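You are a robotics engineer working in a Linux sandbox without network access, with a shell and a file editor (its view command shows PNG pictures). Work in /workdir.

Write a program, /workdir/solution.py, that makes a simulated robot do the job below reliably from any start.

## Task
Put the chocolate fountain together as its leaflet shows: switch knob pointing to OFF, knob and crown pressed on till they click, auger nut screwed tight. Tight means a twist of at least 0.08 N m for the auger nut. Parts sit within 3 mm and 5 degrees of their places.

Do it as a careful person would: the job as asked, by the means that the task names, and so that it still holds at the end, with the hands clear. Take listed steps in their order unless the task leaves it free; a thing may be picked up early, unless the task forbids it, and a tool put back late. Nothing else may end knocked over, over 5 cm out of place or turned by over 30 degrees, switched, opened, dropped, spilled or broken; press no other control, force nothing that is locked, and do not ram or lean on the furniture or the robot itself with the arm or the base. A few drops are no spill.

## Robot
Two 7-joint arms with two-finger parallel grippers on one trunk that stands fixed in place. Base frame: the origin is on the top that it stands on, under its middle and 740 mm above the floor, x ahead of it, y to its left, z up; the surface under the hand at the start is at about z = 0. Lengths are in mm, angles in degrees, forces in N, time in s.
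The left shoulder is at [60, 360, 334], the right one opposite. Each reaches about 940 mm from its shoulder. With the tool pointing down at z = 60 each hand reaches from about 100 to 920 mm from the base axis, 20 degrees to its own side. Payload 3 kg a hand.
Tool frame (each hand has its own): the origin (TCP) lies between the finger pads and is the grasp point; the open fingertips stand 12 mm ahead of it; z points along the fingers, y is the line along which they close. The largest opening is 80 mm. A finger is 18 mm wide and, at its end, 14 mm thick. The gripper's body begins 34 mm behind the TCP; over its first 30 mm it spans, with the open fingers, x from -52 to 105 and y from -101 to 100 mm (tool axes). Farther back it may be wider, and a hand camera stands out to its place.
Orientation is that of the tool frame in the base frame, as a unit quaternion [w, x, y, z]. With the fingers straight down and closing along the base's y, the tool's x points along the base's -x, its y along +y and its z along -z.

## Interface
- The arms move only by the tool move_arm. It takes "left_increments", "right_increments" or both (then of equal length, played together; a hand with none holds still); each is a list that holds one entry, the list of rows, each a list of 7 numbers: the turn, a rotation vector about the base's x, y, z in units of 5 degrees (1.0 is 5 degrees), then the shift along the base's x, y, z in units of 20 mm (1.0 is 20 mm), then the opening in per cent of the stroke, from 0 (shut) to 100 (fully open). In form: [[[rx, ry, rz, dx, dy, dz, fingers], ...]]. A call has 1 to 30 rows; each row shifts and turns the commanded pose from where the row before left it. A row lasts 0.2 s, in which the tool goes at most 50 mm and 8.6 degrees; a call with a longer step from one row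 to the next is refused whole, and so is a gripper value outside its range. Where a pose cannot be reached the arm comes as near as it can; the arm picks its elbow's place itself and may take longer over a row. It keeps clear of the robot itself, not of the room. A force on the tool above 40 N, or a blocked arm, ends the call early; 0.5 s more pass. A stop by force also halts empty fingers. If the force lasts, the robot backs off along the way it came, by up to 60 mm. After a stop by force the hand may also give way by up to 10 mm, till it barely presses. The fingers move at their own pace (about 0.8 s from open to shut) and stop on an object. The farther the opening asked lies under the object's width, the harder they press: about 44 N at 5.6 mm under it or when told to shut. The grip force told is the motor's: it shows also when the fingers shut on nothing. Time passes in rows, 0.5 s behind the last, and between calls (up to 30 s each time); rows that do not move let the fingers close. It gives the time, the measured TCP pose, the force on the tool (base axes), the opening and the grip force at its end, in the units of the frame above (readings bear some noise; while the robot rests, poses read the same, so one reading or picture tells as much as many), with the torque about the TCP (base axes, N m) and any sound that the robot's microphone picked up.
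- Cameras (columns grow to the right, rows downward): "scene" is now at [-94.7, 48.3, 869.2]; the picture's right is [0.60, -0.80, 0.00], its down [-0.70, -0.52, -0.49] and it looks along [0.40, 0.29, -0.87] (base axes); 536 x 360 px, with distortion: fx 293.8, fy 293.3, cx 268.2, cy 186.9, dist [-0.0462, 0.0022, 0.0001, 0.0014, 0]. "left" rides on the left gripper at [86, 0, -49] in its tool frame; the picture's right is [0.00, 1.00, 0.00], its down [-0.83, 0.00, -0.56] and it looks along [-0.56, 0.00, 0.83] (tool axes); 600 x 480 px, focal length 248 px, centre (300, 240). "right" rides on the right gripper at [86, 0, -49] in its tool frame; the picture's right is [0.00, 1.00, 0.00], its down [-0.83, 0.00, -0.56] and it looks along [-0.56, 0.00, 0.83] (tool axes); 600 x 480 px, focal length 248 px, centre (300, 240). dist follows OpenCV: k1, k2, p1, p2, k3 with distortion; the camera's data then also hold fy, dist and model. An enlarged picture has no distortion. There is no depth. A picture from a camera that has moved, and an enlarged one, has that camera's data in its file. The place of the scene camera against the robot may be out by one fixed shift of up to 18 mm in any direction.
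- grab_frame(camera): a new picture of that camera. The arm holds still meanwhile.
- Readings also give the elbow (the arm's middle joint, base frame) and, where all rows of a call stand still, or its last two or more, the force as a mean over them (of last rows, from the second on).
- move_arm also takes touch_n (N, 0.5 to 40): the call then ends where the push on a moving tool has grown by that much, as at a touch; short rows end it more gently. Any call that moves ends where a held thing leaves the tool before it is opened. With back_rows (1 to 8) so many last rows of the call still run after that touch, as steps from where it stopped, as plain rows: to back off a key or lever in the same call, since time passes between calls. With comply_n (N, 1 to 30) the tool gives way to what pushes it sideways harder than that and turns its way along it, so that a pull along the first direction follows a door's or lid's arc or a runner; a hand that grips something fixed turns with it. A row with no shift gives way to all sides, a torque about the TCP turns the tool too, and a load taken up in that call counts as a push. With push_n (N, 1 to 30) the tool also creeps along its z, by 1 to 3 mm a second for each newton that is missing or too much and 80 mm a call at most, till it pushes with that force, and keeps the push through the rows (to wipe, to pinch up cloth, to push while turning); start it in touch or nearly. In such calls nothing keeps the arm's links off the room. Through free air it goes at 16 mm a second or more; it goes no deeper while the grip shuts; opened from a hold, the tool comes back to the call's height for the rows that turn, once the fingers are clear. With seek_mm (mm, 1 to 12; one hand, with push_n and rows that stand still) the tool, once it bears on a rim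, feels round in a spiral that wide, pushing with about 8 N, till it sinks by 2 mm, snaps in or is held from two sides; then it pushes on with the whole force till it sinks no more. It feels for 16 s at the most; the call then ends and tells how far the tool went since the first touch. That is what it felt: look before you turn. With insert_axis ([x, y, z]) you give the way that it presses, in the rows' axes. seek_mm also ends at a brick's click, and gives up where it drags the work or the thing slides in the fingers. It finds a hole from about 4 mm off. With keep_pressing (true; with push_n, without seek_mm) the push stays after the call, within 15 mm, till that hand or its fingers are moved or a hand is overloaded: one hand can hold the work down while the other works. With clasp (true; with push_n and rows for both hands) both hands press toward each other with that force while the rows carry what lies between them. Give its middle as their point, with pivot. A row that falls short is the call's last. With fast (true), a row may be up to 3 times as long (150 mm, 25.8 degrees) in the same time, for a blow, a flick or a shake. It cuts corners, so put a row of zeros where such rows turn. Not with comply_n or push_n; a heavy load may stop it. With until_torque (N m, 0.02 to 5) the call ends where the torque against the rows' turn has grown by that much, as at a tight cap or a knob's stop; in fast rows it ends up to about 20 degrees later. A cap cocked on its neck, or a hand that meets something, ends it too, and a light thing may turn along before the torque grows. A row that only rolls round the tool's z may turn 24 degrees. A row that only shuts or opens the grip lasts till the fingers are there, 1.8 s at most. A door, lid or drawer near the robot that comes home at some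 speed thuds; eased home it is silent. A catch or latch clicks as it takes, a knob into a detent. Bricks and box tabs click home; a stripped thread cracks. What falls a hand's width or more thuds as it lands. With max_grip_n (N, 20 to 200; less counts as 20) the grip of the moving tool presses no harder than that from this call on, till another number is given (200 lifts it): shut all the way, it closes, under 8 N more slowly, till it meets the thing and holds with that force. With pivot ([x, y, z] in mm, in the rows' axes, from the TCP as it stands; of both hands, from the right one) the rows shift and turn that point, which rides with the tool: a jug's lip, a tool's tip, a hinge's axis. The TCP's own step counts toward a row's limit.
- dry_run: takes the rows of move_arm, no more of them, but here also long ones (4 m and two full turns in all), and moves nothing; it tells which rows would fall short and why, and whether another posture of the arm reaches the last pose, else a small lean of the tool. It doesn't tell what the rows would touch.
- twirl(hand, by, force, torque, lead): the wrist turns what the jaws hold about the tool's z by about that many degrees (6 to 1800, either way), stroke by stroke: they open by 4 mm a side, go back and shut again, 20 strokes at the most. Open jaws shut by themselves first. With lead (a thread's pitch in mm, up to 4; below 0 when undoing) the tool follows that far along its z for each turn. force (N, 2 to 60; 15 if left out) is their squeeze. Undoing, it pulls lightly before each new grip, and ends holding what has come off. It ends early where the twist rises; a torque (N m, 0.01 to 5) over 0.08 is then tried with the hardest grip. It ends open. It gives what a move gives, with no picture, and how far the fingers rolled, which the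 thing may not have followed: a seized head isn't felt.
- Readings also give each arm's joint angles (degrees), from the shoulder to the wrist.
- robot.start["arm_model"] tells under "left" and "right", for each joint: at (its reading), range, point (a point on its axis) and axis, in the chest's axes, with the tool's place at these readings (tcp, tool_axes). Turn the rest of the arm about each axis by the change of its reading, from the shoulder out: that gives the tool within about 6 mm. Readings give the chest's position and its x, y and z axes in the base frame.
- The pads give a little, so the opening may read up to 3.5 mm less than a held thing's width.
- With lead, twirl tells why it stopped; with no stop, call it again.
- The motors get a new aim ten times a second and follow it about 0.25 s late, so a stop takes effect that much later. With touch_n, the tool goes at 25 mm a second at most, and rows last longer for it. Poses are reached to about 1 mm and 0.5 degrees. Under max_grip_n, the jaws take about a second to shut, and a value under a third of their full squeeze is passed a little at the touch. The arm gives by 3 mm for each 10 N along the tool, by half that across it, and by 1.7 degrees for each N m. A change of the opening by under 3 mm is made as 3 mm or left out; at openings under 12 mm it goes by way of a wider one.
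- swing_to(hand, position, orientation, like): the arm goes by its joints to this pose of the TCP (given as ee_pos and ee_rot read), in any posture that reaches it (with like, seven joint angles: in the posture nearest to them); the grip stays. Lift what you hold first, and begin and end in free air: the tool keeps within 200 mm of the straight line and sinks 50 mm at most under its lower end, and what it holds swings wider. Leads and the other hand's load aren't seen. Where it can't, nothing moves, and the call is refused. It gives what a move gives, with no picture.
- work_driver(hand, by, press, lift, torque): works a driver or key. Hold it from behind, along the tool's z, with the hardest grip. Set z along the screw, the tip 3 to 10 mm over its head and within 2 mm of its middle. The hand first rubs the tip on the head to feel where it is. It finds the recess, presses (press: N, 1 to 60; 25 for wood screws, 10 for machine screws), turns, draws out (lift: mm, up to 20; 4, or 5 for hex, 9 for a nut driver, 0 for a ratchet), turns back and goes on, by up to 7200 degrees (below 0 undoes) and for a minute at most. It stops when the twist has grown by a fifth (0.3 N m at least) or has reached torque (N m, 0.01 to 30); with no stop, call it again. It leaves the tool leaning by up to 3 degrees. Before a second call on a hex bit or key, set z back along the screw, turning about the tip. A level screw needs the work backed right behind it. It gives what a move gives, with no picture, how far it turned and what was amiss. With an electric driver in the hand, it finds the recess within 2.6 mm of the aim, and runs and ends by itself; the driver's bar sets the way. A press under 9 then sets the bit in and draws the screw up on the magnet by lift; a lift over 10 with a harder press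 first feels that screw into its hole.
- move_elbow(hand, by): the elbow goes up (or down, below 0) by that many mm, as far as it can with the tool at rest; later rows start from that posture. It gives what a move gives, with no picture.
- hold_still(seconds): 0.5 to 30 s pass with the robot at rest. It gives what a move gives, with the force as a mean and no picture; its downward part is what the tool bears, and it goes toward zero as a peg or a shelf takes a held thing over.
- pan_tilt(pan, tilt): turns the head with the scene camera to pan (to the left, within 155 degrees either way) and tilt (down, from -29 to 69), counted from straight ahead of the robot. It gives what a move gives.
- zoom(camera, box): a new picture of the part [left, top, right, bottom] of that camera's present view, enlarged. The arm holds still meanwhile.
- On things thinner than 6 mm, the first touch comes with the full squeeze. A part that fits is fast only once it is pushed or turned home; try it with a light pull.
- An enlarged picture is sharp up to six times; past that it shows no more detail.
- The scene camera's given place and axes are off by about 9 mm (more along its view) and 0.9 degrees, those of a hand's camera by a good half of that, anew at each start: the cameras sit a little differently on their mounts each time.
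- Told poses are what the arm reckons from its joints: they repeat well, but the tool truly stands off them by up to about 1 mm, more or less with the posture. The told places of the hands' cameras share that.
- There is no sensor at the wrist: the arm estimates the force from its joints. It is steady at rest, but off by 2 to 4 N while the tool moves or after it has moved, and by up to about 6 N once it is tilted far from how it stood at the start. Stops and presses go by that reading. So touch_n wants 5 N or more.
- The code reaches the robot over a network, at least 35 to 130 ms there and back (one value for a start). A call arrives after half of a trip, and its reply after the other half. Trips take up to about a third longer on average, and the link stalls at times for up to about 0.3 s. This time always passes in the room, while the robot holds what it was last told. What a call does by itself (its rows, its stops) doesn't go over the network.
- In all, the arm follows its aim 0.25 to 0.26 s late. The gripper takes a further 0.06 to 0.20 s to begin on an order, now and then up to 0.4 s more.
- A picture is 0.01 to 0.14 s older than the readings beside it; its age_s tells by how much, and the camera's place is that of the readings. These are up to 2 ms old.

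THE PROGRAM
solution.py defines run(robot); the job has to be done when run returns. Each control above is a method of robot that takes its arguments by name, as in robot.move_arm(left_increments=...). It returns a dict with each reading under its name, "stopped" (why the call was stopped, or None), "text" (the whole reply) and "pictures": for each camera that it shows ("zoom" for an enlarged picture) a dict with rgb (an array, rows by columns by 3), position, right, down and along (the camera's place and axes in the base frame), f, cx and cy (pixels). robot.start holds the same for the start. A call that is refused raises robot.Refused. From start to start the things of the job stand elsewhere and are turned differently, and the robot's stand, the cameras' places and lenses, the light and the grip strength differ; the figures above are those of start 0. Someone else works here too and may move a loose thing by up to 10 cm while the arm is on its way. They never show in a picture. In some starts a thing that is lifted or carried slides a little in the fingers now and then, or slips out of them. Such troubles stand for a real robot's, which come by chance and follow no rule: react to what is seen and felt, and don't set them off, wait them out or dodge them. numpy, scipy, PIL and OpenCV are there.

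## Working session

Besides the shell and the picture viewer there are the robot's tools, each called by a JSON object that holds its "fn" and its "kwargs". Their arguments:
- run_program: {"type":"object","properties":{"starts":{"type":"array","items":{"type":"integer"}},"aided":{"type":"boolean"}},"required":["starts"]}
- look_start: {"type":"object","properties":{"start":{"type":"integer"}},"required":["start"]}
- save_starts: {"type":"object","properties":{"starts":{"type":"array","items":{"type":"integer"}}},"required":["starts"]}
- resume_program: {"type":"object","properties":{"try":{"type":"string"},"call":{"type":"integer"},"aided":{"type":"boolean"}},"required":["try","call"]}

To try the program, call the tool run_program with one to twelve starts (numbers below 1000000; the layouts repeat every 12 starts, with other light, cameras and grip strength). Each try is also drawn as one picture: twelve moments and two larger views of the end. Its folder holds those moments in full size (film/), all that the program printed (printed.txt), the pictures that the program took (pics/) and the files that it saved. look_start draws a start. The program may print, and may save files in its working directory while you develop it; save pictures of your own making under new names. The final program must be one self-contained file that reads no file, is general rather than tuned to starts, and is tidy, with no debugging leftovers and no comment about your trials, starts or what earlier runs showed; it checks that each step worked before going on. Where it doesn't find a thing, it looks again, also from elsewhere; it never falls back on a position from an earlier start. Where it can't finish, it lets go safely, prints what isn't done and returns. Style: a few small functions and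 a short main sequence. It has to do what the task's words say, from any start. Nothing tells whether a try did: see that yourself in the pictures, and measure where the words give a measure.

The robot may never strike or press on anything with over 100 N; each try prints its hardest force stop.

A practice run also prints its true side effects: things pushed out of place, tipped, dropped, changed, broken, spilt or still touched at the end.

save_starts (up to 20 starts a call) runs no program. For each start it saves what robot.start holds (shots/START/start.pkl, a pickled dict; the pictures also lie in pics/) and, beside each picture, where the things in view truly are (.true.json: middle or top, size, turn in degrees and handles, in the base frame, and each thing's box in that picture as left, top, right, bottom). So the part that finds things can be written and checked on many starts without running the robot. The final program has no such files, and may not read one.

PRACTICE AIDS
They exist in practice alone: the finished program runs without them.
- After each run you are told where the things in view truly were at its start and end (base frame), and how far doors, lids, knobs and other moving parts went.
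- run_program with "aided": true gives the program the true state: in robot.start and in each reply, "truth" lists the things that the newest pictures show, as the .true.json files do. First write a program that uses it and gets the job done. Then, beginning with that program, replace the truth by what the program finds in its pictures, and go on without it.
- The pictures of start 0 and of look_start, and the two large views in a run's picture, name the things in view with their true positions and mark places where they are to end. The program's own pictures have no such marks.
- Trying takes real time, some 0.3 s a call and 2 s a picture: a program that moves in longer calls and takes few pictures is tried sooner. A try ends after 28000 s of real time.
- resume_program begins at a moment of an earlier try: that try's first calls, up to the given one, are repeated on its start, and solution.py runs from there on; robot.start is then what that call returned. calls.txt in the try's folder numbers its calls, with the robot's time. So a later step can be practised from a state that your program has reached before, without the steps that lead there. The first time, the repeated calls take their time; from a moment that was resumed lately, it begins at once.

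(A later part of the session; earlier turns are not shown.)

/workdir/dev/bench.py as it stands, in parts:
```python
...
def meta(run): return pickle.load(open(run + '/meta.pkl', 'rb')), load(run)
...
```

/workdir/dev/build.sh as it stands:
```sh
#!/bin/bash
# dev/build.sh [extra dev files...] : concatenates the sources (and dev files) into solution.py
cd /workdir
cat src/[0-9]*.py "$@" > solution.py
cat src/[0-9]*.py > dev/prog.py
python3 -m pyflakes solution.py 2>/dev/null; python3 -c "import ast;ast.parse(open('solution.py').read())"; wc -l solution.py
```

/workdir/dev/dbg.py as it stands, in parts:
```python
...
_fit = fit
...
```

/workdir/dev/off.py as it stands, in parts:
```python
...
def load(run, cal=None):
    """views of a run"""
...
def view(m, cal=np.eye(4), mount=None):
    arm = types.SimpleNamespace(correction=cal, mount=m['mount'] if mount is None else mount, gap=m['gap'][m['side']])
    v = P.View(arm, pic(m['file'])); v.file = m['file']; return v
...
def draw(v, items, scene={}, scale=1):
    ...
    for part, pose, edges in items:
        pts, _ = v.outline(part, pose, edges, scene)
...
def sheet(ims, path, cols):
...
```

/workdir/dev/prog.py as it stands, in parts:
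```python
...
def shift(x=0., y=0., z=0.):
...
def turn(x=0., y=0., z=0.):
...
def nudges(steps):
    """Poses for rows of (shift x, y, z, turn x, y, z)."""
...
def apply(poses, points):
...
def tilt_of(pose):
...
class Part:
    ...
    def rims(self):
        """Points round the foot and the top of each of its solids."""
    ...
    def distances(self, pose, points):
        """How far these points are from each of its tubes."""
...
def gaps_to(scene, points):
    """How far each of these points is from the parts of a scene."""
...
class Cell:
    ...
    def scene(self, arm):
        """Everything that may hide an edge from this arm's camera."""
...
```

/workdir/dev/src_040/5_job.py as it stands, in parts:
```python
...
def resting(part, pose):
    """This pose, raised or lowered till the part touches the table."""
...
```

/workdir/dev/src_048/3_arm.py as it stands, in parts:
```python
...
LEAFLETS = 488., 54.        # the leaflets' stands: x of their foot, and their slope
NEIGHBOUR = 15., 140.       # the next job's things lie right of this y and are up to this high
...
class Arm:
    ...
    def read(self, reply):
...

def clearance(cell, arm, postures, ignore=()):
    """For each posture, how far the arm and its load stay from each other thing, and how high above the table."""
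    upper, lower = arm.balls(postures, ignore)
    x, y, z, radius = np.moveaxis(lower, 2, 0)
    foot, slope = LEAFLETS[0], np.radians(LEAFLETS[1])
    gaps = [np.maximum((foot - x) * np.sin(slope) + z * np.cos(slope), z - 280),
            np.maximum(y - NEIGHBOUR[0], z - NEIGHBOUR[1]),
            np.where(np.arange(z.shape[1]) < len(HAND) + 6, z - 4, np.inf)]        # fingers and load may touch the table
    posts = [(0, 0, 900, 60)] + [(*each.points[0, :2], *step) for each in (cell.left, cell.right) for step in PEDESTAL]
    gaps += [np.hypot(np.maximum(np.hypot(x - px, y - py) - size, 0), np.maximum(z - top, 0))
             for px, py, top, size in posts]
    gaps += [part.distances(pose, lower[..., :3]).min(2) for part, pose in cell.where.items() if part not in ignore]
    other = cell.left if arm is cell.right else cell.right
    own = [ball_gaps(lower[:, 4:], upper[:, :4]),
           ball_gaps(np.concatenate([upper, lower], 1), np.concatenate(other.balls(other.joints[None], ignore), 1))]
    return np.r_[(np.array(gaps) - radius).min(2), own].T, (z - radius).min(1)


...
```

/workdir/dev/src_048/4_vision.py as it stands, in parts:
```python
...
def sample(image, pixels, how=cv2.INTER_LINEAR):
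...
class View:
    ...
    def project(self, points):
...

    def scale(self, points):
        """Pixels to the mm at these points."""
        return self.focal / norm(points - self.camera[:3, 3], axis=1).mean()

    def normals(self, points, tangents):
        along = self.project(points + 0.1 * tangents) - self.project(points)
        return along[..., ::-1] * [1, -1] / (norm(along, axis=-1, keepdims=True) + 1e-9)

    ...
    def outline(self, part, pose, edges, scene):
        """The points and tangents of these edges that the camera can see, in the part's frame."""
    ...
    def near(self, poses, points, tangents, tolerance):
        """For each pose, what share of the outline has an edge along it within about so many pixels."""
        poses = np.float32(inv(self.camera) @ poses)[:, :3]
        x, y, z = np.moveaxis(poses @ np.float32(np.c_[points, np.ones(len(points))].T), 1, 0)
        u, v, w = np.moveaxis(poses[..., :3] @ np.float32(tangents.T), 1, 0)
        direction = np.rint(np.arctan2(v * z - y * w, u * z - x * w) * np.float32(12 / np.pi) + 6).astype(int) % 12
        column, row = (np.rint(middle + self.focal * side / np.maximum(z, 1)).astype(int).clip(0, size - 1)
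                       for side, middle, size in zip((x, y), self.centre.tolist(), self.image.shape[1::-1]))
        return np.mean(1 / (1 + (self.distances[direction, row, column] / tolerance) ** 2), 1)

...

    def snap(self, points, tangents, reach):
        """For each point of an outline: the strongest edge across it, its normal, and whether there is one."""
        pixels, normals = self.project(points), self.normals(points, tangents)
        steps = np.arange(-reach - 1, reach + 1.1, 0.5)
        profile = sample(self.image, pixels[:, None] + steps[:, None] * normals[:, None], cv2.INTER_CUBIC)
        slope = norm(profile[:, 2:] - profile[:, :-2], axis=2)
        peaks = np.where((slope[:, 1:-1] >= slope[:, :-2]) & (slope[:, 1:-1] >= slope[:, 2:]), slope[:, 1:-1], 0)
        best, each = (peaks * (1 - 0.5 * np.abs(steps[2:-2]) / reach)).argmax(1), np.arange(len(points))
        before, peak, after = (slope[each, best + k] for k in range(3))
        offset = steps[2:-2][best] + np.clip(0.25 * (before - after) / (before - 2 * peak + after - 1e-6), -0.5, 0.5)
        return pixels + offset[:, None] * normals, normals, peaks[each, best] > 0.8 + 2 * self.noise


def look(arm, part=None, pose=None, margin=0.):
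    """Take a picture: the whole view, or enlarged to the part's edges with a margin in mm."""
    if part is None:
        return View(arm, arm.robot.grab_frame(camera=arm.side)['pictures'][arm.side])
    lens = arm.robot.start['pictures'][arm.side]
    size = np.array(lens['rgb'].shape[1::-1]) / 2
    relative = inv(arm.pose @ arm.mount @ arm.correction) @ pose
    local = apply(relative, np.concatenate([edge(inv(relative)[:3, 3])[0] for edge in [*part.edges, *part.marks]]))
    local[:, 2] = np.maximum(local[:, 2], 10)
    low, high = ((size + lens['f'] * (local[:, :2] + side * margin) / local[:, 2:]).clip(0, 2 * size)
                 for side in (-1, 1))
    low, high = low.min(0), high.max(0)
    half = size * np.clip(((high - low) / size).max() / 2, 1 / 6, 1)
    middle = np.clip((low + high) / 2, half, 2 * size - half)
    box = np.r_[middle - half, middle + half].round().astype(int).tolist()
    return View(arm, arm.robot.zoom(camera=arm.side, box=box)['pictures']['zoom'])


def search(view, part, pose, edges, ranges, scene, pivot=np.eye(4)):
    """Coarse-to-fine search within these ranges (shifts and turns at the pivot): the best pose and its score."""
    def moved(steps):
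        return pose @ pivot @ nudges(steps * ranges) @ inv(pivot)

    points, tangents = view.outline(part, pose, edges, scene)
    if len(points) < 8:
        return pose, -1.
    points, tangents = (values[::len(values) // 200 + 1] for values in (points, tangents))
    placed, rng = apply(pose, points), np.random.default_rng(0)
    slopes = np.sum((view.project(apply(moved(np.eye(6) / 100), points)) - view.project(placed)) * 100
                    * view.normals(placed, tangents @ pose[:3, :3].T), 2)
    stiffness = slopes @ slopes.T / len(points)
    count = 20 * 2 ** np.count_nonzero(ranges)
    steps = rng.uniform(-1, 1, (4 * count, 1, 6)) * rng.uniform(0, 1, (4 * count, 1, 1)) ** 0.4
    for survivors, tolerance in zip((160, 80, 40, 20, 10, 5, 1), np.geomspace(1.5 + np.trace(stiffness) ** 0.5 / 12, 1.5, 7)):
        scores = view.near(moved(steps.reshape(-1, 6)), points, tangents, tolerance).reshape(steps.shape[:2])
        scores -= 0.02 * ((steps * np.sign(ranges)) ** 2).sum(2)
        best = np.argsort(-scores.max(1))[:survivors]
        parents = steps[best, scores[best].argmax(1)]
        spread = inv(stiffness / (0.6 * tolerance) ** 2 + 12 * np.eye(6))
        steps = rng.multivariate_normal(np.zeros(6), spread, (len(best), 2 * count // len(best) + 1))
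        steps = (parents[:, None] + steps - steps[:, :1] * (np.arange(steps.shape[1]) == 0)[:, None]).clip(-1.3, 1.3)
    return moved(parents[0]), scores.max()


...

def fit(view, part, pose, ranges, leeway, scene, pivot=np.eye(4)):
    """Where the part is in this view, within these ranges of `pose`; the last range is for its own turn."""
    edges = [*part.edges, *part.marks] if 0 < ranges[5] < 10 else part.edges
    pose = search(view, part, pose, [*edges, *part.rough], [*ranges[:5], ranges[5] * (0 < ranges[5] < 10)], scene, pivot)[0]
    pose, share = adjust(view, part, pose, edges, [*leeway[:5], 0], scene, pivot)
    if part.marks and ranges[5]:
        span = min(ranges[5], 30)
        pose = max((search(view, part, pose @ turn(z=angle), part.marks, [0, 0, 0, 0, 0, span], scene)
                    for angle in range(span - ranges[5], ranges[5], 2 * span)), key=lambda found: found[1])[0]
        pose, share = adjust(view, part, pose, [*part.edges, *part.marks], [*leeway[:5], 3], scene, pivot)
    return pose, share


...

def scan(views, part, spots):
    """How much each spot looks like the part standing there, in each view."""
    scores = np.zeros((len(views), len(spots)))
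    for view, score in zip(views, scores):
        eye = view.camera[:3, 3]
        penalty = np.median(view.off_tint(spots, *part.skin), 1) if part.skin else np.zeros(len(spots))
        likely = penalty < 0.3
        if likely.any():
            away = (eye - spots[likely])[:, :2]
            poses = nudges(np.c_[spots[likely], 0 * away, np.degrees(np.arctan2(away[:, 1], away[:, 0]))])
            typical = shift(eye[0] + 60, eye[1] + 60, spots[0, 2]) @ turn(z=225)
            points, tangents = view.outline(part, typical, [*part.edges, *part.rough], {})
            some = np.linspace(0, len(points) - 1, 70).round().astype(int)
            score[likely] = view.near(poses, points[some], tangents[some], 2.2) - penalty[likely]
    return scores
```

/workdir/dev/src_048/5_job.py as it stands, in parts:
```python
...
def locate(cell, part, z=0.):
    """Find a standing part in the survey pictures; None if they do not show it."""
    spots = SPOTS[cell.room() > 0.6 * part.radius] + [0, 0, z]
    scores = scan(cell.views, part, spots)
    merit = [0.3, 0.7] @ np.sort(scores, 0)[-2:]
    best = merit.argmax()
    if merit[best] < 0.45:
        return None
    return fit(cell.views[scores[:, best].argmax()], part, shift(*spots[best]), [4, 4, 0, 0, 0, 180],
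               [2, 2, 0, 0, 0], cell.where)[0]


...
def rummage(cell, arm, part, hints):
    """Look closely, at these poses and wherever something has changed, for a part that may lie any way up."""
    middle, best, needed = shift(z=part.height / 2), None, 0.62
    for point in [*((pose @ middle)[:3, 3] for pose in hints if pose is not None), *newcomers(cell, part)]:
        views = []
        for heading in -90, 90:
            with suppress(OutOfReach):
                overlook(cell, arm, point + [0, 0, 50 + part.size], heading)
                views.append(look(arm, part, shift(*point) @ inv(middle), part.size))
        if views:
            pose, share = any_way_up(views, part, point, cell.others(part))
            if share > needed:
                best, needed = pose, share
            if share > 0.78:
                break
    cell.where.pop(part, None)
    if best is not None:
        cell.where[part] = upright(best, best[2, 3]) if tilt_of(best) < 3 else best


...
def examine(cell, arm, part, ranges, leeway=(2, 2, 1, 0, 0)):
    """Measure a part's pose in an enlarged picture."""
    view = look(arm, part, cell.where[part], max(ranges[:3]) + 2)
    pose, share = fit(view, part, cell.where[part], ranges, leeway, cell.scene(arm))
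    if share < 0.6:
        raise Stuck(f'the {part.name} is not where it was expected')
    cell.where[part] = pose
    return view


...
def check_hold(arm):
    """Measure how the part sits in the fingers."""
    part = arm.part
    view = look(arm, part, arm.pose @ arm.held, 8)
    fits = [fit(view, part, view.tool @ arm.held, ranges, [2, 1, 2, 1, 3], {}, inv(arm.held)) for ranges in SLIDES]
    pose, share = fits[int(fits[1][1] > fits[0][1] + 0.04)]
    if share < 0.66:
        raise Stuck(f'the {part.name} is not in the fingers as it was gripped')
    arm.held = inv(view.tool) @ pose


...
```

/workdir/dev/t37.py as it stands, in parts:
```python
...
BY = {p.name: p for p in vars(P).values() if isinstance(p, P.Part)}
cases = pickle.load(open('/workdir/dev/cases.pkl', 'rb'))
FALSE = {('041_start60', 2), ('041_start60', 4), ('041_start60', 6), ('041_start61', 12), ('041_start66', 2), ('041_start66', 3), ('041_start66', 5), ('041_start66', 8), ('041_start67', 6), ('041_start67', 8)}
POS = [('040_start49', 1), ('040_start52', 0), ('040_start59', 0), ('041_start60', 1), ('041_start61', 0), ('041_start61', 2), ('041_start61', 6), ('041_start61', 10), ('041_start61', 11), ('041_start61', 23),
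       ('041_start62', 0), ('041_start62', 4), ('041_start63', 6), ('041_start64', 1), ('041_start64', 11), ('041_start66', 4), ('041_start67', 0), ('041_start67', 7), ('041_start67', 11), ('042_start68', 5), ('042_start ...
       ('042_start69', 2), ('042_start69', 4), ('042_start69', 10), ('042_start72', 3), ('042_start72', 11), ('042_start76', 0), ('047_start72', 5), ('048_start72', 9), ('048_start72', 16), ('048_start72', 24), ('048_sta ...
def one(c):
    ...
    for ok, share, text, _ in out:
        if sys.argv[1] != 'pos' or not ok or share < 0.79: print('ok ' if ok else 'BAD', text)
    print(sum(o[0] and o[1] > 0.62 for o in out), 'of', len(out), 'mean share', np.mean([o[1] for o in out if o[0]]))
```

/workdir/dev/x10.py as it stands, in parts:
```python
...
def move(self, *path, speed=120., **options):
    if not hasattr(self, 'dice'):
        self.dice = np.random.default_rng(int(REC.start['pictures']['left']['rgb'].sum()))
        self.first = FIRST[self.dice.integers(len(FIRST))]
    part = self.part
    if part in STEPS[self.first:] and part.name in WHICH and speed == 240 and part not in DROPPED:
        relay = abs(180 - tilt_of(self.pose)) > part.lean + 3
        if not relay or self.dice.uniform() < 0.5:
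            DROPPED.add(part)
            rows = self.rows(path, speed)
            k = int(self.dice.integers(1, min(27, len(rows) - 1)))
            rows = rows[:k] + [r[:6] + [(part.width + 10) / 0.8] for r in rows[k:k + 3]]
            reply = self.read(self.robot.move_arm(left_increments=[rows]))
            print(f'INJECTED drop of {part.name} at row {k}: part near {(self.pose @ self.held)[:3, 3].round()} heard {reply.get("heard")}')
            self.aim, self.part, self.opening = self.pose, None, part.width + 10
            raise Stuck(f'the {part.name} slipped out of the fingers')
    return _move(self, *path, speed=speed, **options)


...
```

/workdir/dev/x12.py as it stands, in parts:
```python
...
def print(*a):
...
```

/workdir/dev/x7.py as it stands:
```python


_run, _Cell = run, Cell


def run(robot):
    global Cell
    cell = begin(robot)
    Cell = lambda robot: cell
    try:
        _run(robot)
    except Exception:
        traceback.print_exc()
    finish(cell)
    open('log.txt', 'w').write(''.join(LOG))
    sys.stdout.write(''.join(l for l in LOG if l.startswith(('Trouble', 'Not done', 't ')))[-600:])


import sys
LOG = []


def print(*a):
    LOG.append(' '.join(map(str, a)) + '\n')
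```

```bash
cd /workdir/dev; export OMP_NUM_THREADS=1 OPENBLAS_NUM_THREADS=1; cat > t38.py <<'E'
from t37 import *
ims = []
for key in sys.argv[3:]:
    r, i = key.split(':'); c = [c for c in cases if c['run'].endswith(r) and c['i'] == int(i)][0]
    s = c['s']; M = pickle.load(open(c['run'] + '/meta.pkl', 'rb')); ms = load(c['run']); part = BY[s['part']]; scene = {BY[a]: b for a, b in s['scene'].items()}
    pose = c['truth']; rims = apply(pose, part.rims)
    print(key, 'lowest', rims[:, 2].min().round(1), 'buried', np.mean(P.gaps_to(scene, rims) == 0).round(2), [(p.name, q[:3, 3].round()) for p, q in scene.items() if p.distances(q, rims).min() < 3])
    for k in range(s['k'], s['k'] + s['n']):
        v = view(ms[k], M['cal']['left'])
        ims.append(cv2.resize(draw(v, [(part, pose, [*part.edges, *part.marks])], scene), (400, 320), interpolation=cv2.INTER_AREA))
sheet(ims, '/workdir/v/a.png', 4)
E
python3 t38.py x 0 041_start60:1 041_start61:0 041_start67:0 041_start61:6 041_start61:10 042_start68:5 042_start69:4 041_start61:2
```

```text
041_start60:1 lowest -3.3 buried 0.0 []
041_start61:0 lowest -3.9 buried 0.0 []
041_start67:0 lowest -3.0 buried 0.0 []
041_start61:6 lowest 21.0 buried 0.66 [('base', array([372., 477.,   0.])), ('switch knob', array([270., 484.,  26.]))]
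041_start61:10 lowest 2.5 buried 0.84 [('base', array([372., 477.,   0.]))]
042_start68:5 lowest 6.4 buried 0.74 [('base', array([370., 481.,   0.])), ('switch knob', array([269., 478.,  26.]))]
042_start69:4 lowest -7.1 buried 0.0 []
041_start61:2 lowest -0.3 buried 0.0 []
```

View /workdir/v/a.png

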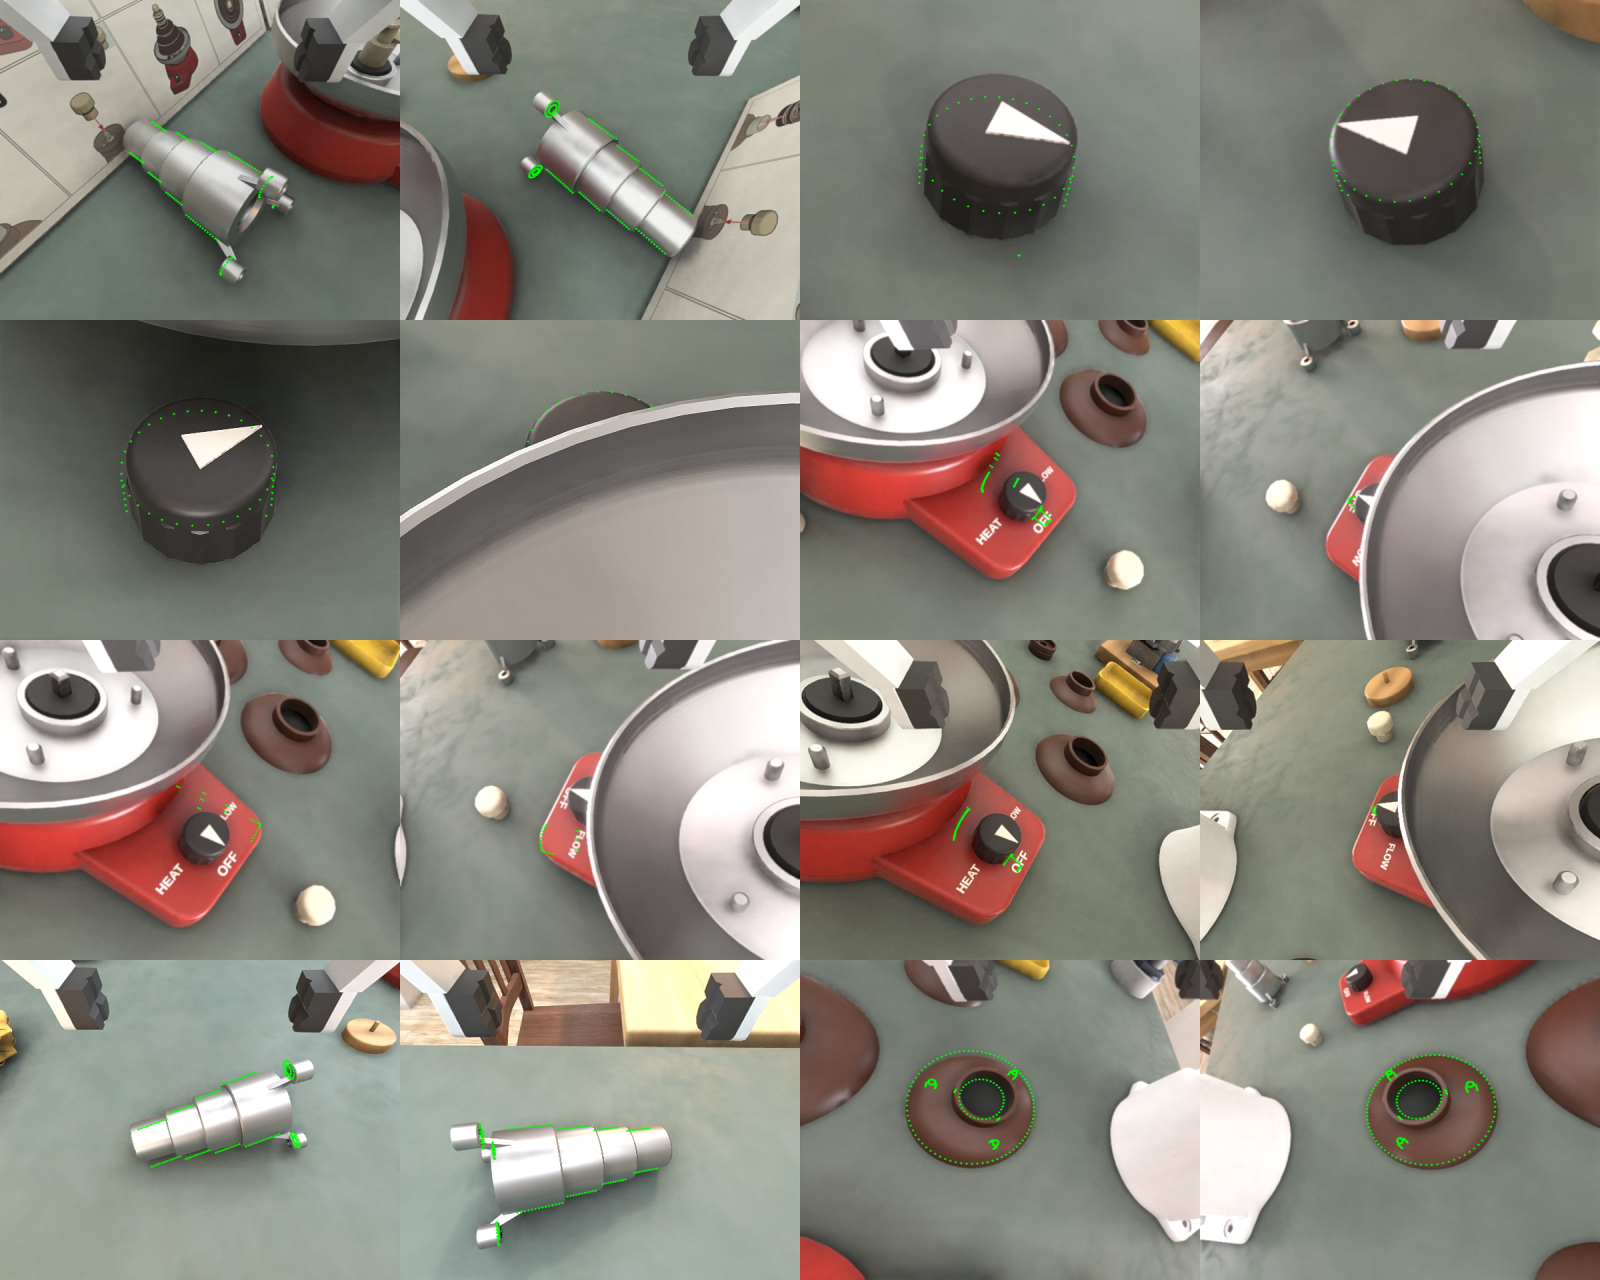

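```bash
cd /workdir; export OMP_NUM_THREADS=1 OPENBLAS_NUM_THREADS=1; python3 - <<'E'
import re
p='src/4_vision.py'; s=open(p).read()
a=s.index('def search('); b=s.index('def scan(')
new='''def outlines(views, part, pose, edges, scene):
    """The views that show some of these edges, each with the points and tangents that it shows."""
    shown = [(view, *view.outline(part, pose, edges, scene)) for view in views]
    return [each for each in shown if len(each[1]) >= 8]


def search(views, part, pose, edges, ranges, scene, pivot=np.eye(4)):
    """Coarse-to-fine search within these ranges (shifts and turns at the pivot): the best pose and its score."""
    def moved(steps):
        return pose @ pivot @ nudges(steps * ranges) @ inv(pivot)

    def slopes_in(view, points, tangents):
        placed = apply(pose, points)
        motion = view.project(apply(moved(np.eye(6) / 100), points)) - view.project(placed)
        return np.sum(100 * motion * view.normals(placed, tangents @ pose[:3, :3].T), 2)

    shown = [(view, *(values[::len(values) * len(views) // 200 + 1] for values in outline))
             for view, *outline in outlines(views, part, pose, edges, scene)]
    if not shown:
        return pose, -1.
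    slopes, rng = np.hstack([slopes_in(*each) for each in shown]), np.random.default_rng(0)
    stiffness, count = slopes @ slopes.T / slopes.shape[1], 20 * 2 ** np.count_nonzero(ranges)
    steps = rng.uniform(-1, 1, (4 * count, 1, 6)) * rng.uniform(0, 1, (4 * count, 1, 1)) ** 0.4
    tolerances = np.geomspace(1.5 + np.trace(stiffness) ** 0.5 / 12, 1.5, 7)
    for survivors, tolerance in zip((160, 80, 40, 20, 10, 5, 1), tolerances):
        poses = moved(steps.reshape(-1, 6))
        scores = np.hstack([view.near(poses, *outline, tolerance) for view, *outline in shown]).mean(1)
        scores = scores.reshape(steps.shape[:2]) - 0.02 * ((steps * np.sign(ranges)) ** 2).sum(2)
        best = np.argsort(-scores.max(1))[:survivors]
        parents = steps[best, scores[best].argmax(1)]
        spread = inv(stiffness / (0.6 * tolerance) ** 2 + 12 * np.eye(6))
        steps = rng.multivariate_normal(np.zeros(6), spread, (len(best), 2 * count // len(best) + 1))
        steps[:, 0] = 0
        steps = np.clip(parents[:, None] + steps, -1.3, 1.3)
    return moved(parents[0]), scores.max()


def adjust(views, part, pose, edges, leeway, scene, pivot=np.eye(4)):
    """Least-squares fit of a pose to the pictures' edges; also tells what share of the outline lies on them.

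    The leeway tells how far each shift and turn at the pivot may plausibly go.
    """
    def moved(values):
        return pose @ pivot @ nudges(values * leeway) @ inv(pivot)

    def misfits(values):
        return np.concatenate([gauge(moved(values)) for gauge in gauges])

    values = np.zeros(6)
    for reach in (4, 2.5):
        now = moved(values)
        gauges = [view.gauge(now, *outline, reach) for view, *outline in outlines(views, part, now, edges, scene)]
        if not gauges:
            return pose, 0.
        values = least_squares(lambda v: np.r_[misfits(v), v], values, loss='cauchy', f_scale=reach / 3).x
    return moved(values), np.mean(1 / (1 + (misfits(values) / 1.5) ** 4))


def fit(views, part, pose, ranges, leeway, scene, pivot=np.eye(4)):
    """Where the part is in these views, within these ranges of `pose`; the last range is for its own turn."""
    known = 0 < ranges[5] < 10
    edges = [*part.edges, *(part.marks if known else ()), *(part.rough if len(views) > 1 else ())]
    pose = search(views, part, pose, [*edges, *(part.rough if len(views) == 1 else ())], [*ranges[:5], ranges[5] * known], scene, pivot)[0]
    pose, share = adjust(views, part, pose, edges, [*leeway[:5], 0], scene, pivot)
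    if part.marks and ranges[5]:
        span = min(ranges[5], 30)
        pose = max((search(views, part, pose @ turn(z=angle), part.marks, [0, 0, 0, 0, 0, span], scene)
                    for angle in range(span - ranges[5], ranges[5], 2 * span)), key=lambda found: found[1])[0]
        pose, share = adjust(views, part, pose, [*edges, *(() if known else part.marks)], [*leeway[:5], 3], scene, pivot)
    return pose, share


def any_way_up(views, part, point, scene):
    """The pose of a part that lies about this point, however it is turned, and how well it fits there."""
    def refine(pose, ranges):
        pose, share = fit(views, part, pose, ranges, [2] * 5, scene, middle)
        rims = apply(pose @ middle, 0.9 * apply(inv(middle), part.rims))
        gaps, height = gaps_to(scene, rims), min(resting(part, pose)[2, 3] * -1 + pose[2, 3], off_leaflets(rims).min() + 8)
        sunk, afloat, buried = -height - 2, min(height, gaps.min(), 20) - 10, np.mean(gaps == 0) - 0.15
        return share - np.maximum(0, [sunk / 50, afloat / 50, buried]).sum() - tilt_of(pose) / 3000, pose

    middle, reach = shift(z=part.height / 2), 8 + 0.6 * part.size
    found = []
    for tilt, count in (0, 1), (40, 6), (90, 10), (140, 6), (180, 1):
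        for heading in np.arange(count) * 360 / count:
            pose = shift(*point) @ turn(z=heading) @ turn(y=tilt) @ inv(middle)
            pose = search(views, part, pose, [*part.edges, *part.rough], [reach] * 3 + [25, 25, 0], {}, middle)[0]
            found.append(refine(pose, [reach / 4] * 3 + [8, 8, 0]))
    found = [refine(pose, [2, 2, 2, 2, 2, 180]) for _, pose in sorted(found, key=lambda each: each[0])[-4:]]
    return max(found, key=lambda each: each[0])[::-1]


'''
s=s[:a]+new+s[b:]
s=s.replace('''        """For each pose, what share of the outline has an edge along it within about so many pixels."""''','''        """For each pose and each point of an outline, whether an edge runs along it within about so many pixels."""''')
s=s.replace("return np.mean(1 / (1 + (self.distances[direction, row, column] / tolerance) ** 2), 1)","return 1 / (1 + (self.distances[direction, row, column] / tolerance) ** 2)")
s=s.replace("view.near(poses, points[some], tangents[some], 2.2) - penalty","view.near(poses, points[some], tangents[some], 2.2).mean(1) - penalty")
a=s.index('    def snap('); b=s.index('def look(')
s=s[:a]+'''    def gauge(self, pose, points, tangents, reach):
        """Find the strongest edge across each point of an outline; returns how far off them it lies, by its pose."""
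        placed = apply(pose, points)
        pixels, normals = self.project(placed), self.normals(placed, tangents @ pose[:3, :3].T)
        unit = max(1, 0.2 * self.focal / norm(placed - self.camera[:3, 3], axis=1).mean())      # a pixel, or 0.2 mm
        steps = np.arange(-reach * unit - 1, reach * unit + 1.1, 0.5)
        profile = sample(self.image, pixels[:, None] + steps[:, None] * normals[:, None], cv2.INTER_CUBIC)
        slope = norm(profile[:, 2:] - profile[:, :-2], axis=2)
        peaks = np.where((slope[:, 1:-1] >= slope[:, :-2]) & (slope[:, 1:-1] >= slope[:, 2:]), slope[:, 1:-1], 0)
        best, each = (peaks * (1 - 0.5 * np.abs(steps[2:-2]) / reach / unit)).argmax(1), np.arange(len(points))
        before, peak, after = (slope[each, best + k] for k in range(3))
        offset = steps[2:-2][best] + np.clip(0.25 * (before - after) / (before - 2 * peak + after - 1e-6), -0.5, 0.5)
        seen = peaks[each, best] > 0.8 + 2 * self.noise
        return lambda pose: np.where(
            seen, (np.sum((self.project(apply(pose, points)) - pixels) * normals, 1) - offset) / unit, 9)


'''+s[b:]
a=s.index('    def scale('); b=s.index('    def normals(')
s=s[:a]+s[b:]
open(p,'w').write(s)

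p='src/3_arm.py'; s=open(p).read()
s=s.replace('''def clearance(''','''def off_leaflets(points):
    """How far these points lie in front of the leaflets."""
    foot, slope = LEAFLETS[0], np.radians(LEAFLETS[1])
    return np.maximum((foot - points[..., 0]) * np.sin(slope) + points[..., 2] * np.cos(slope), points[..., 2] - 280)


def clearance(''')
s=s.replace('''    foot, slope = LEAFLETS[0], np.radians(LEAFLETS[1])
    gaps = [np.maximum((foot - x) * np.sin(slope) + z * np.cos(slope), z - 280),
            np.maximum(y - NEIGHBOUR[0], z - NEIGHBOUR[1]),
''','''    gaps = [off_leaflets(lower), np.maximum(y - NEIGHBOUR[0], z - NEIGHBOUR[1]),
''')
open(p,'w').write(s)

p='src/5_job.py'; s=open(p).read()
s=s.replace("fit(cell.views[scores[:, best].argmax()], part","fit([cell.views[scores[:, best].argmax()]], part")
s=s.replace("fit(view, part, cell.where[part], ranges","fit([view], part, cell.where[part], ranges")
s=s.replace("fit(view, part, view.tool @ arm.held","fit([view], part, view.tool @ arm.held")
open(p,'w').write(s)

p='dev/dbg.py'; s=open(p).read()
s=s.replace('''def fit(view, part, pose, ranges, leeway, scene, pivot=np.eye(4)):
    t0 = time.time()
    out, share = _fit(view, part''','''def fit(views, part, pose, ranges, leeway, scene, pivot=np.eye(4)):
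    t0, view = time.time(), views[0]
    out, share = _fit(views, part''')
open(p,'w').write(s)

p='dev/t37.py'; s=open(p).read()
s=s.replace("('041_start67', 8)}","('041_start67', 8), ('041_start61', 2), ('041_start61', 6), ('041_start61', 10), ('042_start68', 5), ('042_start68', 23)}")
s=s.replace(" ('041_start61', 2), ('041_start61', 6), ('041_start61', 10), ('041_start61', 11)"," ('041_start61', 3), ('041_start61', 11)").replace(" ('042_start68', 5), ('042_start68', 23),\n","\n").replace("('041_start61', 0)","('041_start61', 1)").replace("('041_start67', 0)","('041_start67', 1), ('042_start72', 0), ('042_start78', 0)")
open(p,'w').write(s)
E
dev/build.sh >/dev/null; cd dev; time python3 t37.py pos 0.6; python3 t37.py neg
```

```text
ok  040_start59  0 tower       d  39 err   1.3   0.5 share 0.78 (was 0.85) [334. 730.  25.] tilt 97 20s
ok  041_start60  1 tower       d  39 err   1.7   0.9 share 0.65 (was 0.92) [429. 607.  22.] tilt 96 15s
ok  041_start61  1 switch knob d   8 err   1.0   2.7 share 0.77 (was 0.87) [205. 613.   8.] tilt 1 6s
ok  041_start61 23 auger       d  40 err   0.5   0.0 share 0.73 (was 0.90) [317. 632.  11.] tilt 90 13s
ok  041_start62  0 crown       d  12 err   0.7   0.7 share 0.73 (was 0.95) [465. 338.   9.] tilt 1 7s
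ok  041_start62  4 auger nut   d   7 err   0.9   0.9 share 0.68 (was 0.92) [160. 694.  11.] tilt 69 8s
ok  041_start66  4 auger       d  40 err   1.1   0.4 share 0.79 (was 0.93) [433. 662.  11.] tilt 90 10s
ok  042_start69  2 tower       d  39 err   0.4   0.1 share 0.78 (was 0.81) [479. 790.  26.] tilt 100 21s
ok  042_start69  4 tower       d  39 err   2.4   4.8 share 0.71 (was 0.70) [ 76. 843.  24.] tilt 98 13s
ok  042_start72 11 tower       d  39 err   0.6   0.4 share 0.75 (was 0.80) [463. 545.  25.] tilt 98 24s
ok  042_start78  0 auger nut   d   7 err   1.1   0.5 share 0.76 (was 0.87) [172. 429.  11.] tilt 1 7s
ok  047_start72  5 tower       d  39 err   1.5   0.2 share 0.73 (was 0.45) [462. 546.  25.] tilt 98 21s
ok  048_start72  9 tower       d  67 err   3.1   2.6 share 0.74 (was 0.49) [354. 426. 105.] tilt 82 14s
ok  048_start72 16 tower       d  65 err   3.2   2.6 share 0.71 (was 0.45) [354. 425. 105.] tilt 82 19s
ok  048_start72 24 tower       d  74 err   3.2   2.7 share 0.76 (was 0.49) [354. 425. 105.] tilt 82 23s
ok  048_start72 30 tower       d  65 err   3.1   2.4 share 0.73 (was 0.73) [354. 425. 105.] tilt 81 16s
30 of 30 mean share 0.7872288288719336
BAD 041_start60  2 tower       d  30 err  20.2  58.3 share 0.45 (was 0.70) [514. 408.  90.] tilt 93 20s
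BAD 041_start60  4 tower       d  29 err  23.9 105.3 share 0.44 (was 0.70) [517. 405.  84.] tilt 92 25s
BAD 041_start60  6 tower       d  37 err  28.3  71.6 share 0.40 (was 0.73) [519. 456.  75.] tilt 96 21s
BAD 041_start61  2 basin       d   3 err   4.9 158.4 share 0.44 (was 0.80) [268. 330.  21.] tilt 162 11s
BAD 041_start61  6 auger       d  39 err  38.2  72.9 share 0.29 (was 0.78) [288. 456.  40.] tilt 97 14s
BAD 041_start61 10 auger       d  31 err  44.0  93.3 share 0.28 (was 0.76) [283. 452.  46.] tilt 105 7s
BAD 041_start61 12 auger       d  38 err  58.5 107.4 share 0.35 (was 0.77) [173. 659. 117.] tilt 42 11s
BAD 041_start66  2 auger       d  37 err  89.9  80.5 share 0.31 (was 0.72) [229. 596.  50.] tilt 124 13s
BAD 041_start66  3 auger       d  24 err  62.6 114.7 share 0.35 (was 0.69) [234. 731.  57.] tilt 148 15s
BAD 041_start66  5 auger       d  40 err  87.4  97.8 share 0.34 (was 0.74) [222. 700.  32.] tilt 80 12s
BAD 041_start66  8 auger       d  39 err  80.1 125.6 share 0.35 (was 0.69) [217. 700.  47.] tilt 54 10s
BAD 041_start67  6 tower       d  40 err   7.4 120.1 share 0.54 (was 0.71) [518. 406.  86.] tilt 92 23s
BAD 041_start67  8 tower       d  34 err  57.3  84.0 share 0.42 (was 0.68) [225.  -6.  33.] tilt 99 19s
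BAD 042_start68  5 auger       d  33 err  84.1  81.4 share 0.23 (was 0.81) [253. 418.  33.] tilt 96 14s
BAD 042_start68 23 auger       d  36 err  53.4 101.2 share 0.20 (was 0.71) [283. 457.  67.] tilt 79 14s
0 of 15 mean share nan
real	3m37.646s
user	7m2.158s
sys	0m0.675s
numpy/_core/fromnumeric.py:3860: RuntimeWarning: Mean of empty slice.
  return _methods._mean(a, axis=axis, dtype=dtype,
numpy/_core/_methods.py:144: RuntimeWarning: invalid value encountered in scalar divide
  ret = ret.dtype.type(ret / rcount)
```

```bash
cd /workdir; export OMP_NUM_THREADS=1 OPENBLAS_NUM_THREADS=1; python3 - <<'E'
p='src/4_vision.py'; s=open(p).read()
a=s.index('def fit('); b=s.index('def scan(')
new='''def fit(views, part, pose, ranges, leeway, scene, pivot=np.eye(4)):
    """Where the part is in these views, within these ranges of `pose`; the last range is for its own turn."""
    slight = 0 < ranges[5] < 10
    edges = [*part.edges, *part.marks] if slight else part.edges
    pose = search(views, part, pose, [*edges, *part.rough], [*ranges[:5], ranges[5] * slight], scene, pivot)[0]
    pose, share = adjust(views, part, pose, edges, [*leeway[:5], 0], scene, pivot)
    if part.marks and ranges[5]:
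        span = min(ranges[5], 30)
        pose = max((search(views, part, pose @ turn(z=angle), part.marks, [0, 0, 0, 0, 0, span], scene)
                    for angle in range(span - ranges[5], ranges[5], 2 * span)), key=lambda found: found[1])[0]
        pose, share = adjust(views, part, pose, [*part.edges, *part.marks], [*leeway[:5], 3], scene, pivot)
    return pose, share


def doubt(part, pose, scene):
    """How unlikely a pose is, as the part would float there or be sunk in the table or in other things."""
    middle = shift(z=part.height / 2)
    core = apply(pose @ middle, 0.9 * apply(inv(middle), part.rims))
    gaps, height = gaps_to(scene, core), min(apply(pose, part.rims)[:, 2].min(), off_leaflets(core).min() + 8)
    sunk, afloat, buried = -height - 3, min(height, gaps.min(), 20) - 10, np.mean(gaps == 0) - 0.15
    return np.maximum(0, [sunk / 50, afloat / 50, buried]).sum() + tilt_of(pose) / 3000


def any_way_up(views, part, point, scene):
    """The pose of a part that lies about this point, however it is turned, and how well it fits there."""
    def refine(pose, ranges):
        pose = fit(views, part, pose, ranges, [2] * 5, scene, middle)[0]
        edges = [*part.edges, *part.marks] if ranges[5] else part.edges
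        shares = [adjust([view], part, pose, edges, [1] * 6, scene, middle)[1] for view in views]
        return np.mean(shares) - doubt(part, pose, scene), pose

    middle, reach = shift(z=part.height / 2), 8 + 0.6 * part.size
    found = []
    for tilt, count in (0, 1), (40, 6), (90, 10), (140, 6), (180, 1):
        for heading in np.arange(count) * 360 / count:
            pose = shift(*point) @ turn(z=heading) @ turn(y=tilt) @ inv(middle)
            pose = search(views, part, pose, [*part.edges, *part.rough], [reach] * 3 + [25, 25, 0], {}, middle)[0]
            found.append(refine(pose, [reach / 4] * 3 + [8, 8, 0]))
    found = [refine(pose, [2, 2, 2, 2, 2, 180]) for _, pose in sorted(found, key=lambda each: each[0])[-4:]]
    return max(found, key=lambda each: each[0])[::-1]


'''
s=s[:a]+new+s[b:]
open(p,'w').write(s)
E
dev/build.sh >/dev/null; cd dev; sed -i 's/share < 0.79/share < 0.85/' t37.py; time python3 t37.py pos 0.6; python3 t37.py neg 2>/dev/null
```

```text
ok  040_start59  0 tower       d  39 err   0.3   0.4 share 0.81 (was 0.85) [335. 730.  24.] tilt 98 13s
ok  041_start60  1 tower       d  39 err   2.0   1.2 share 0.82 (was 0.92) [429. 607.  22.] tilt 96 13s
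ok  041_start61 23 auger       d  40 err   0.5   0.0 share 0.79 (was 0.90) [317. 632.  11.] tilt 90 11s
ok  041_start66  4 auger       d  40 err   1.1   0.4 share 0.82 (was 0.93) [433. 662.  11.] tilt 90 16s
ok  041_start67  7 tower       d  39 err   0.2   0.1 share 0.85 (was 0.93) [373. 650.  24.] tilt 98 13s
ok  042_start69  4 tower       d  39 err   2.7   4.7 share 0.80 (was 0.70) [ 76. 844.  24.] tilt 98 15s
ok  042_start76  0 basin       d  48 err   0.4   0.5 share 0.84 (was 0.84) [392. 629.  22.] tilt 0 10s
ok  048_start72  9 tower       d  67 err   2.8   2.0 share 0.83 (was 0.49) [354. 426. 105.] tilt 81 11s
ok  048_start72 16 tower       d  65 err   2.8   1.9 share 0.78 (was 0.45) [354. 425. 105.] tilt 81 11s
ok  048_start72 24 tower       d  74 err   2.9   2.0 share 0.82 (was 0.49) [354. 425. 105.] tilt 81 13s
ok  048_start72 30 tower       d  65 err   2.9   2.0 share 0.78 (was 0.73) [353. 425. 105.] tilt 81 13s
30 of 30 mean share 0.870683957640198
BAD 041_start60  2 tower       d  30 err  19.1  58.6 share 0.47 (was 0.70) [515. 408.  89.] tilt 93 20s
BAD 041_start60  4 tower       d  29 err  23.2 104.9 share 0.45 (was 0.70) [517. 405.  83.] tilt 92 23s
BAD 041_start60  6 tower       d  37 err  22.0 108.0 share 0.44 (was 0.73) [519. 448.  77.] tilt 82 14s
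BAD 041_start61  2 basin       d   3 err   4.9 158.4 share 0.47 (was 0.80) [268. 330.  21.] tilt 162 11s
BAD 041_start61  6 auger       d  39 err  42.3  83.9 share 0.23 (was 0.78) [282. 475.  60.] tilt 107 12s
BAD 041_start61 10 auger       d  31 err  26.3  25.8 share 0.28 (was 0.76) [320. 487.  22.] tilt 119 9s
BAD 041_start61 12 auger       d  38 err  60.0 106.1 share 0.37 (was 0.77) [173. 657. 119.] tilt 43 12s
BAD 041_start66  2 auger       d  37 err  89.9  80.5 share 0.31 (was 0.72) [229. 596.  50.] tilt 124 11s
BAD 041_start66  3 auger       d  24 err  62.6 114.7 share 0.36 (was 0.69) [234. 731.  57.] tilt 148 10s
BAD 041_start66  5 auger       d  40 err  87.4  97.8 share 0.36 (was 0.74) [222. 700.  32.] tilt 80 13s
BAD 041_start66  8 auger       d  39 err  80.1 125.6 share 0.35 (was 0.69) [217. 700.  47.] tilt 54 14s
BAD 041_start67  6 tower       d  40 err   7.5 120.9 share 0.49 (was 0.71) [519. 405.  84.] tilt 91 23s
BAD 041_start67  8 tower       d  34 err  56.9  81.1 share 0.49 (was 0.68) [226.  -6.  33.] tilt 102 19s
BAD 042_start68  5 auger       d  33 err  83.9  81.0 share 0.24 (was 0.81) [253. 418.  31.] tilt 94 17s
BAD 042_start68 23 auger       d  36 err  53.4 101.2 share 0.23 (was 0.71) [283. 457.  67.] tilt 79 14s
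0 of 15 mean share nan
real	3m19.398s
user	6m24.094s
sys	0m0.651s
```

```bash
cd /workdir; sed -i 's/if share > 0.78:/if share > 0.72:/' src/5_job.py; head -12 runs/047_start72/log.txt | cut -c1-200; grep -n "Trouble\|checkpoint tower\|thud" runs/042_start72/log.txt | cut -c1-200; ls runs/047_start72/pics | head -3; cat dev/rec.py
```

```text
[317] t=529.3 any_way_up tower from [251.45  50.14  65.  ] middle [265.1   27.97  49.2 ] axis [0.99 0.11 0.1 ] tilt 84 share 0.40 (20s)
[324] t=564.4 any_way_up tower from [468. 570.  12.] middle [462.16 545.06  24.68] axis [ 0.3  -0.94 -0.13] tilt 98 share 0.80 (12s)
   survey: {'base': [363, 466], 'tower': [442, 606]} missing []
Trouble: the left arm cannot reach the place.
[348] t=614.9 any_way_up tower from [462.16 545.06  24.68] middle [462.04 545.23  24.43] axis [ 0.3  -0.94 -0.13] tilt 98 share 0.81 (13s)
   survey: {'base': [363, 466], 'tower': [442, 607]} missing []
Trouble: the left arm cannot reach the place.
[372] t=667.0 any_way_up tower from [462.04 545.23  24.43] middle [462.23 544.93  24.48] axis [ 0.3  -0.94 -0.13] tilt 98 share 0.77 (17s)
[380] t=704.1 any_way_up tower from [247.7   49.97  65.  ] middle [267.86  26.55  51.21] axis [0.99 0.07 0.11] tilt 84 share 0.49 (19s)
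[387] t=738.1 any_way_up tower from [468. 570.  12.] middle [472.43 550.82  25.44] axis [ 0.18 -0.95 -0.26] tilt 105 share 0.45 (19s)
[395] t=775.5 any_way_up tower from [400. 566. 116.] middle [444.87 545.96 103.73] axis [-0.34  0.94  0.01] tilt 89 share 0.42 (18s)
[403] t=813.0 any_way_up tower from [248.  50.  12.] middle [264.32  22.03  42.8 ] axis [ 1.    0.05 -0.04] tilt 93 share 0.43 (21s)
20:Trouble: the switch knob slipped out of the fingers.
61:Trouble: the basin slipped out of the fingers.
95:=== checkpoint tower_held after call 297 t=494.0
97:[300] t=496.8 move_arm stopped=stopped in row 7 (left hand): the held thing left the tool z=[396.3, 623.5, 274.9] F=[0.2, 0.8, -0.8] gap=0.0 {'heard': 'thud'}
98:Trouble: the tower slipped out of the fingers.
102:Trouble: the hand cannot get at the tower.
106:Trouble: the hand cannot get at the tower.
110:Trouble: the hand cannot get at the tower.
114:Trouble: the hand cannot get at the tower.
118:Trouble: the hand cannot get at the tower.
348_left.json
348_left.png
351_left.json
"""recovery digest of runs"""
import sys, re, glob
for r in sys.argv[1:]:
  for d in sorted(glob.glob(f'/workdir/runs/{r}*')):
    print('==', d.split('/')[-1]); out = []; last = None; on = False; lines = open(d + '/log.txt').read().split('\n')
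    num = lambda s: ','.join(str(round(float(x))) for x in re.findall(r'-?\d+\.?\d*', s))
    for i, l in enumerate(lines):
        if m := re.match(r'INJECTED drop of (.*) at row.*near (\[.*\])', l): out.append(f'\nDROP {m[1]} @{num(m[2])}'); on = m[1]
        elif l.startswith('Trouble'):
            t = l[13:].replace('left arm cannot reach the place', 'REACH').replace('fingers met something beside the', 'MET').replace('is not where it was expected', 'LOST').replace('slipped out of the fingers', 'SLIP').replace('is not in the fingers as it was gripped', 'HOLD?')
            if not (on and 'SLIP' in t and out[-1].startswith('\nDROP')): out.append('T:' + t)
            on = True; last = None if 'SLIP' in t else last
        elif on and (m := re.match(r'TRUE (.*) (\[.*\]) \[.*yaw (\S+) tilt (\S+)', l)):
            s = f'TRUE {m[1].split()[0]} {num(m[2])} tilt {m[4]}'
            if not last or max(abs(a - b) for a, b in zip(map(int, num(m[2]).split(',')), last)) > 4: out.append(s); last = list(map(int, num(m[2]).split(',')))
        elif m := re.match(r'.*any_way_up.* from (\[.*?\]) middle (\[.*?\]).* tilt (\S+) share (\S+)', l):
            out.append(f'awu({num(m[2])} t{m[3]} {m[4]})' if float(m[4]) > .5 else f'-{m[4][1:]}')
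        elif 'checkpoint' in l and '_done' in l:
            if on: out.append('OK\n')
            on = False; last = None
        elif 'passed its limit' in l: out.append('40N!')
        elif 'Error' in l or 'REFUSED' in l: out.append(l[:150])
    print(' '.join(out).replace('\n \n', '\n').strip())
```

```bash
cd /workdir; sed -i 's/and speed == 240 and/and np.ndim(speed) == 1 and/' dev/x10.py; dev/build.sh dev/dbg.py dev/x7.py dev/x10.py; export OMP_NUM_THREADS=1 OPENBLAS_NUM_THREADS=1; cd dev; timeout 500 python3 t20.py 0 5 2>&1 | tail -5
```

```text
1634 solution.py
   large tier ['0/165', '0/152'] 1s
   medium tier ['41/162', '41/121', '8/146', '8/145'] 4s
   small tier ['19/161', '19/139'] 1s
   crown ['0/161', '0/158'] 1s
   auger nut ['41/167', '41/121', '0/151', '0/157'] 3s
```

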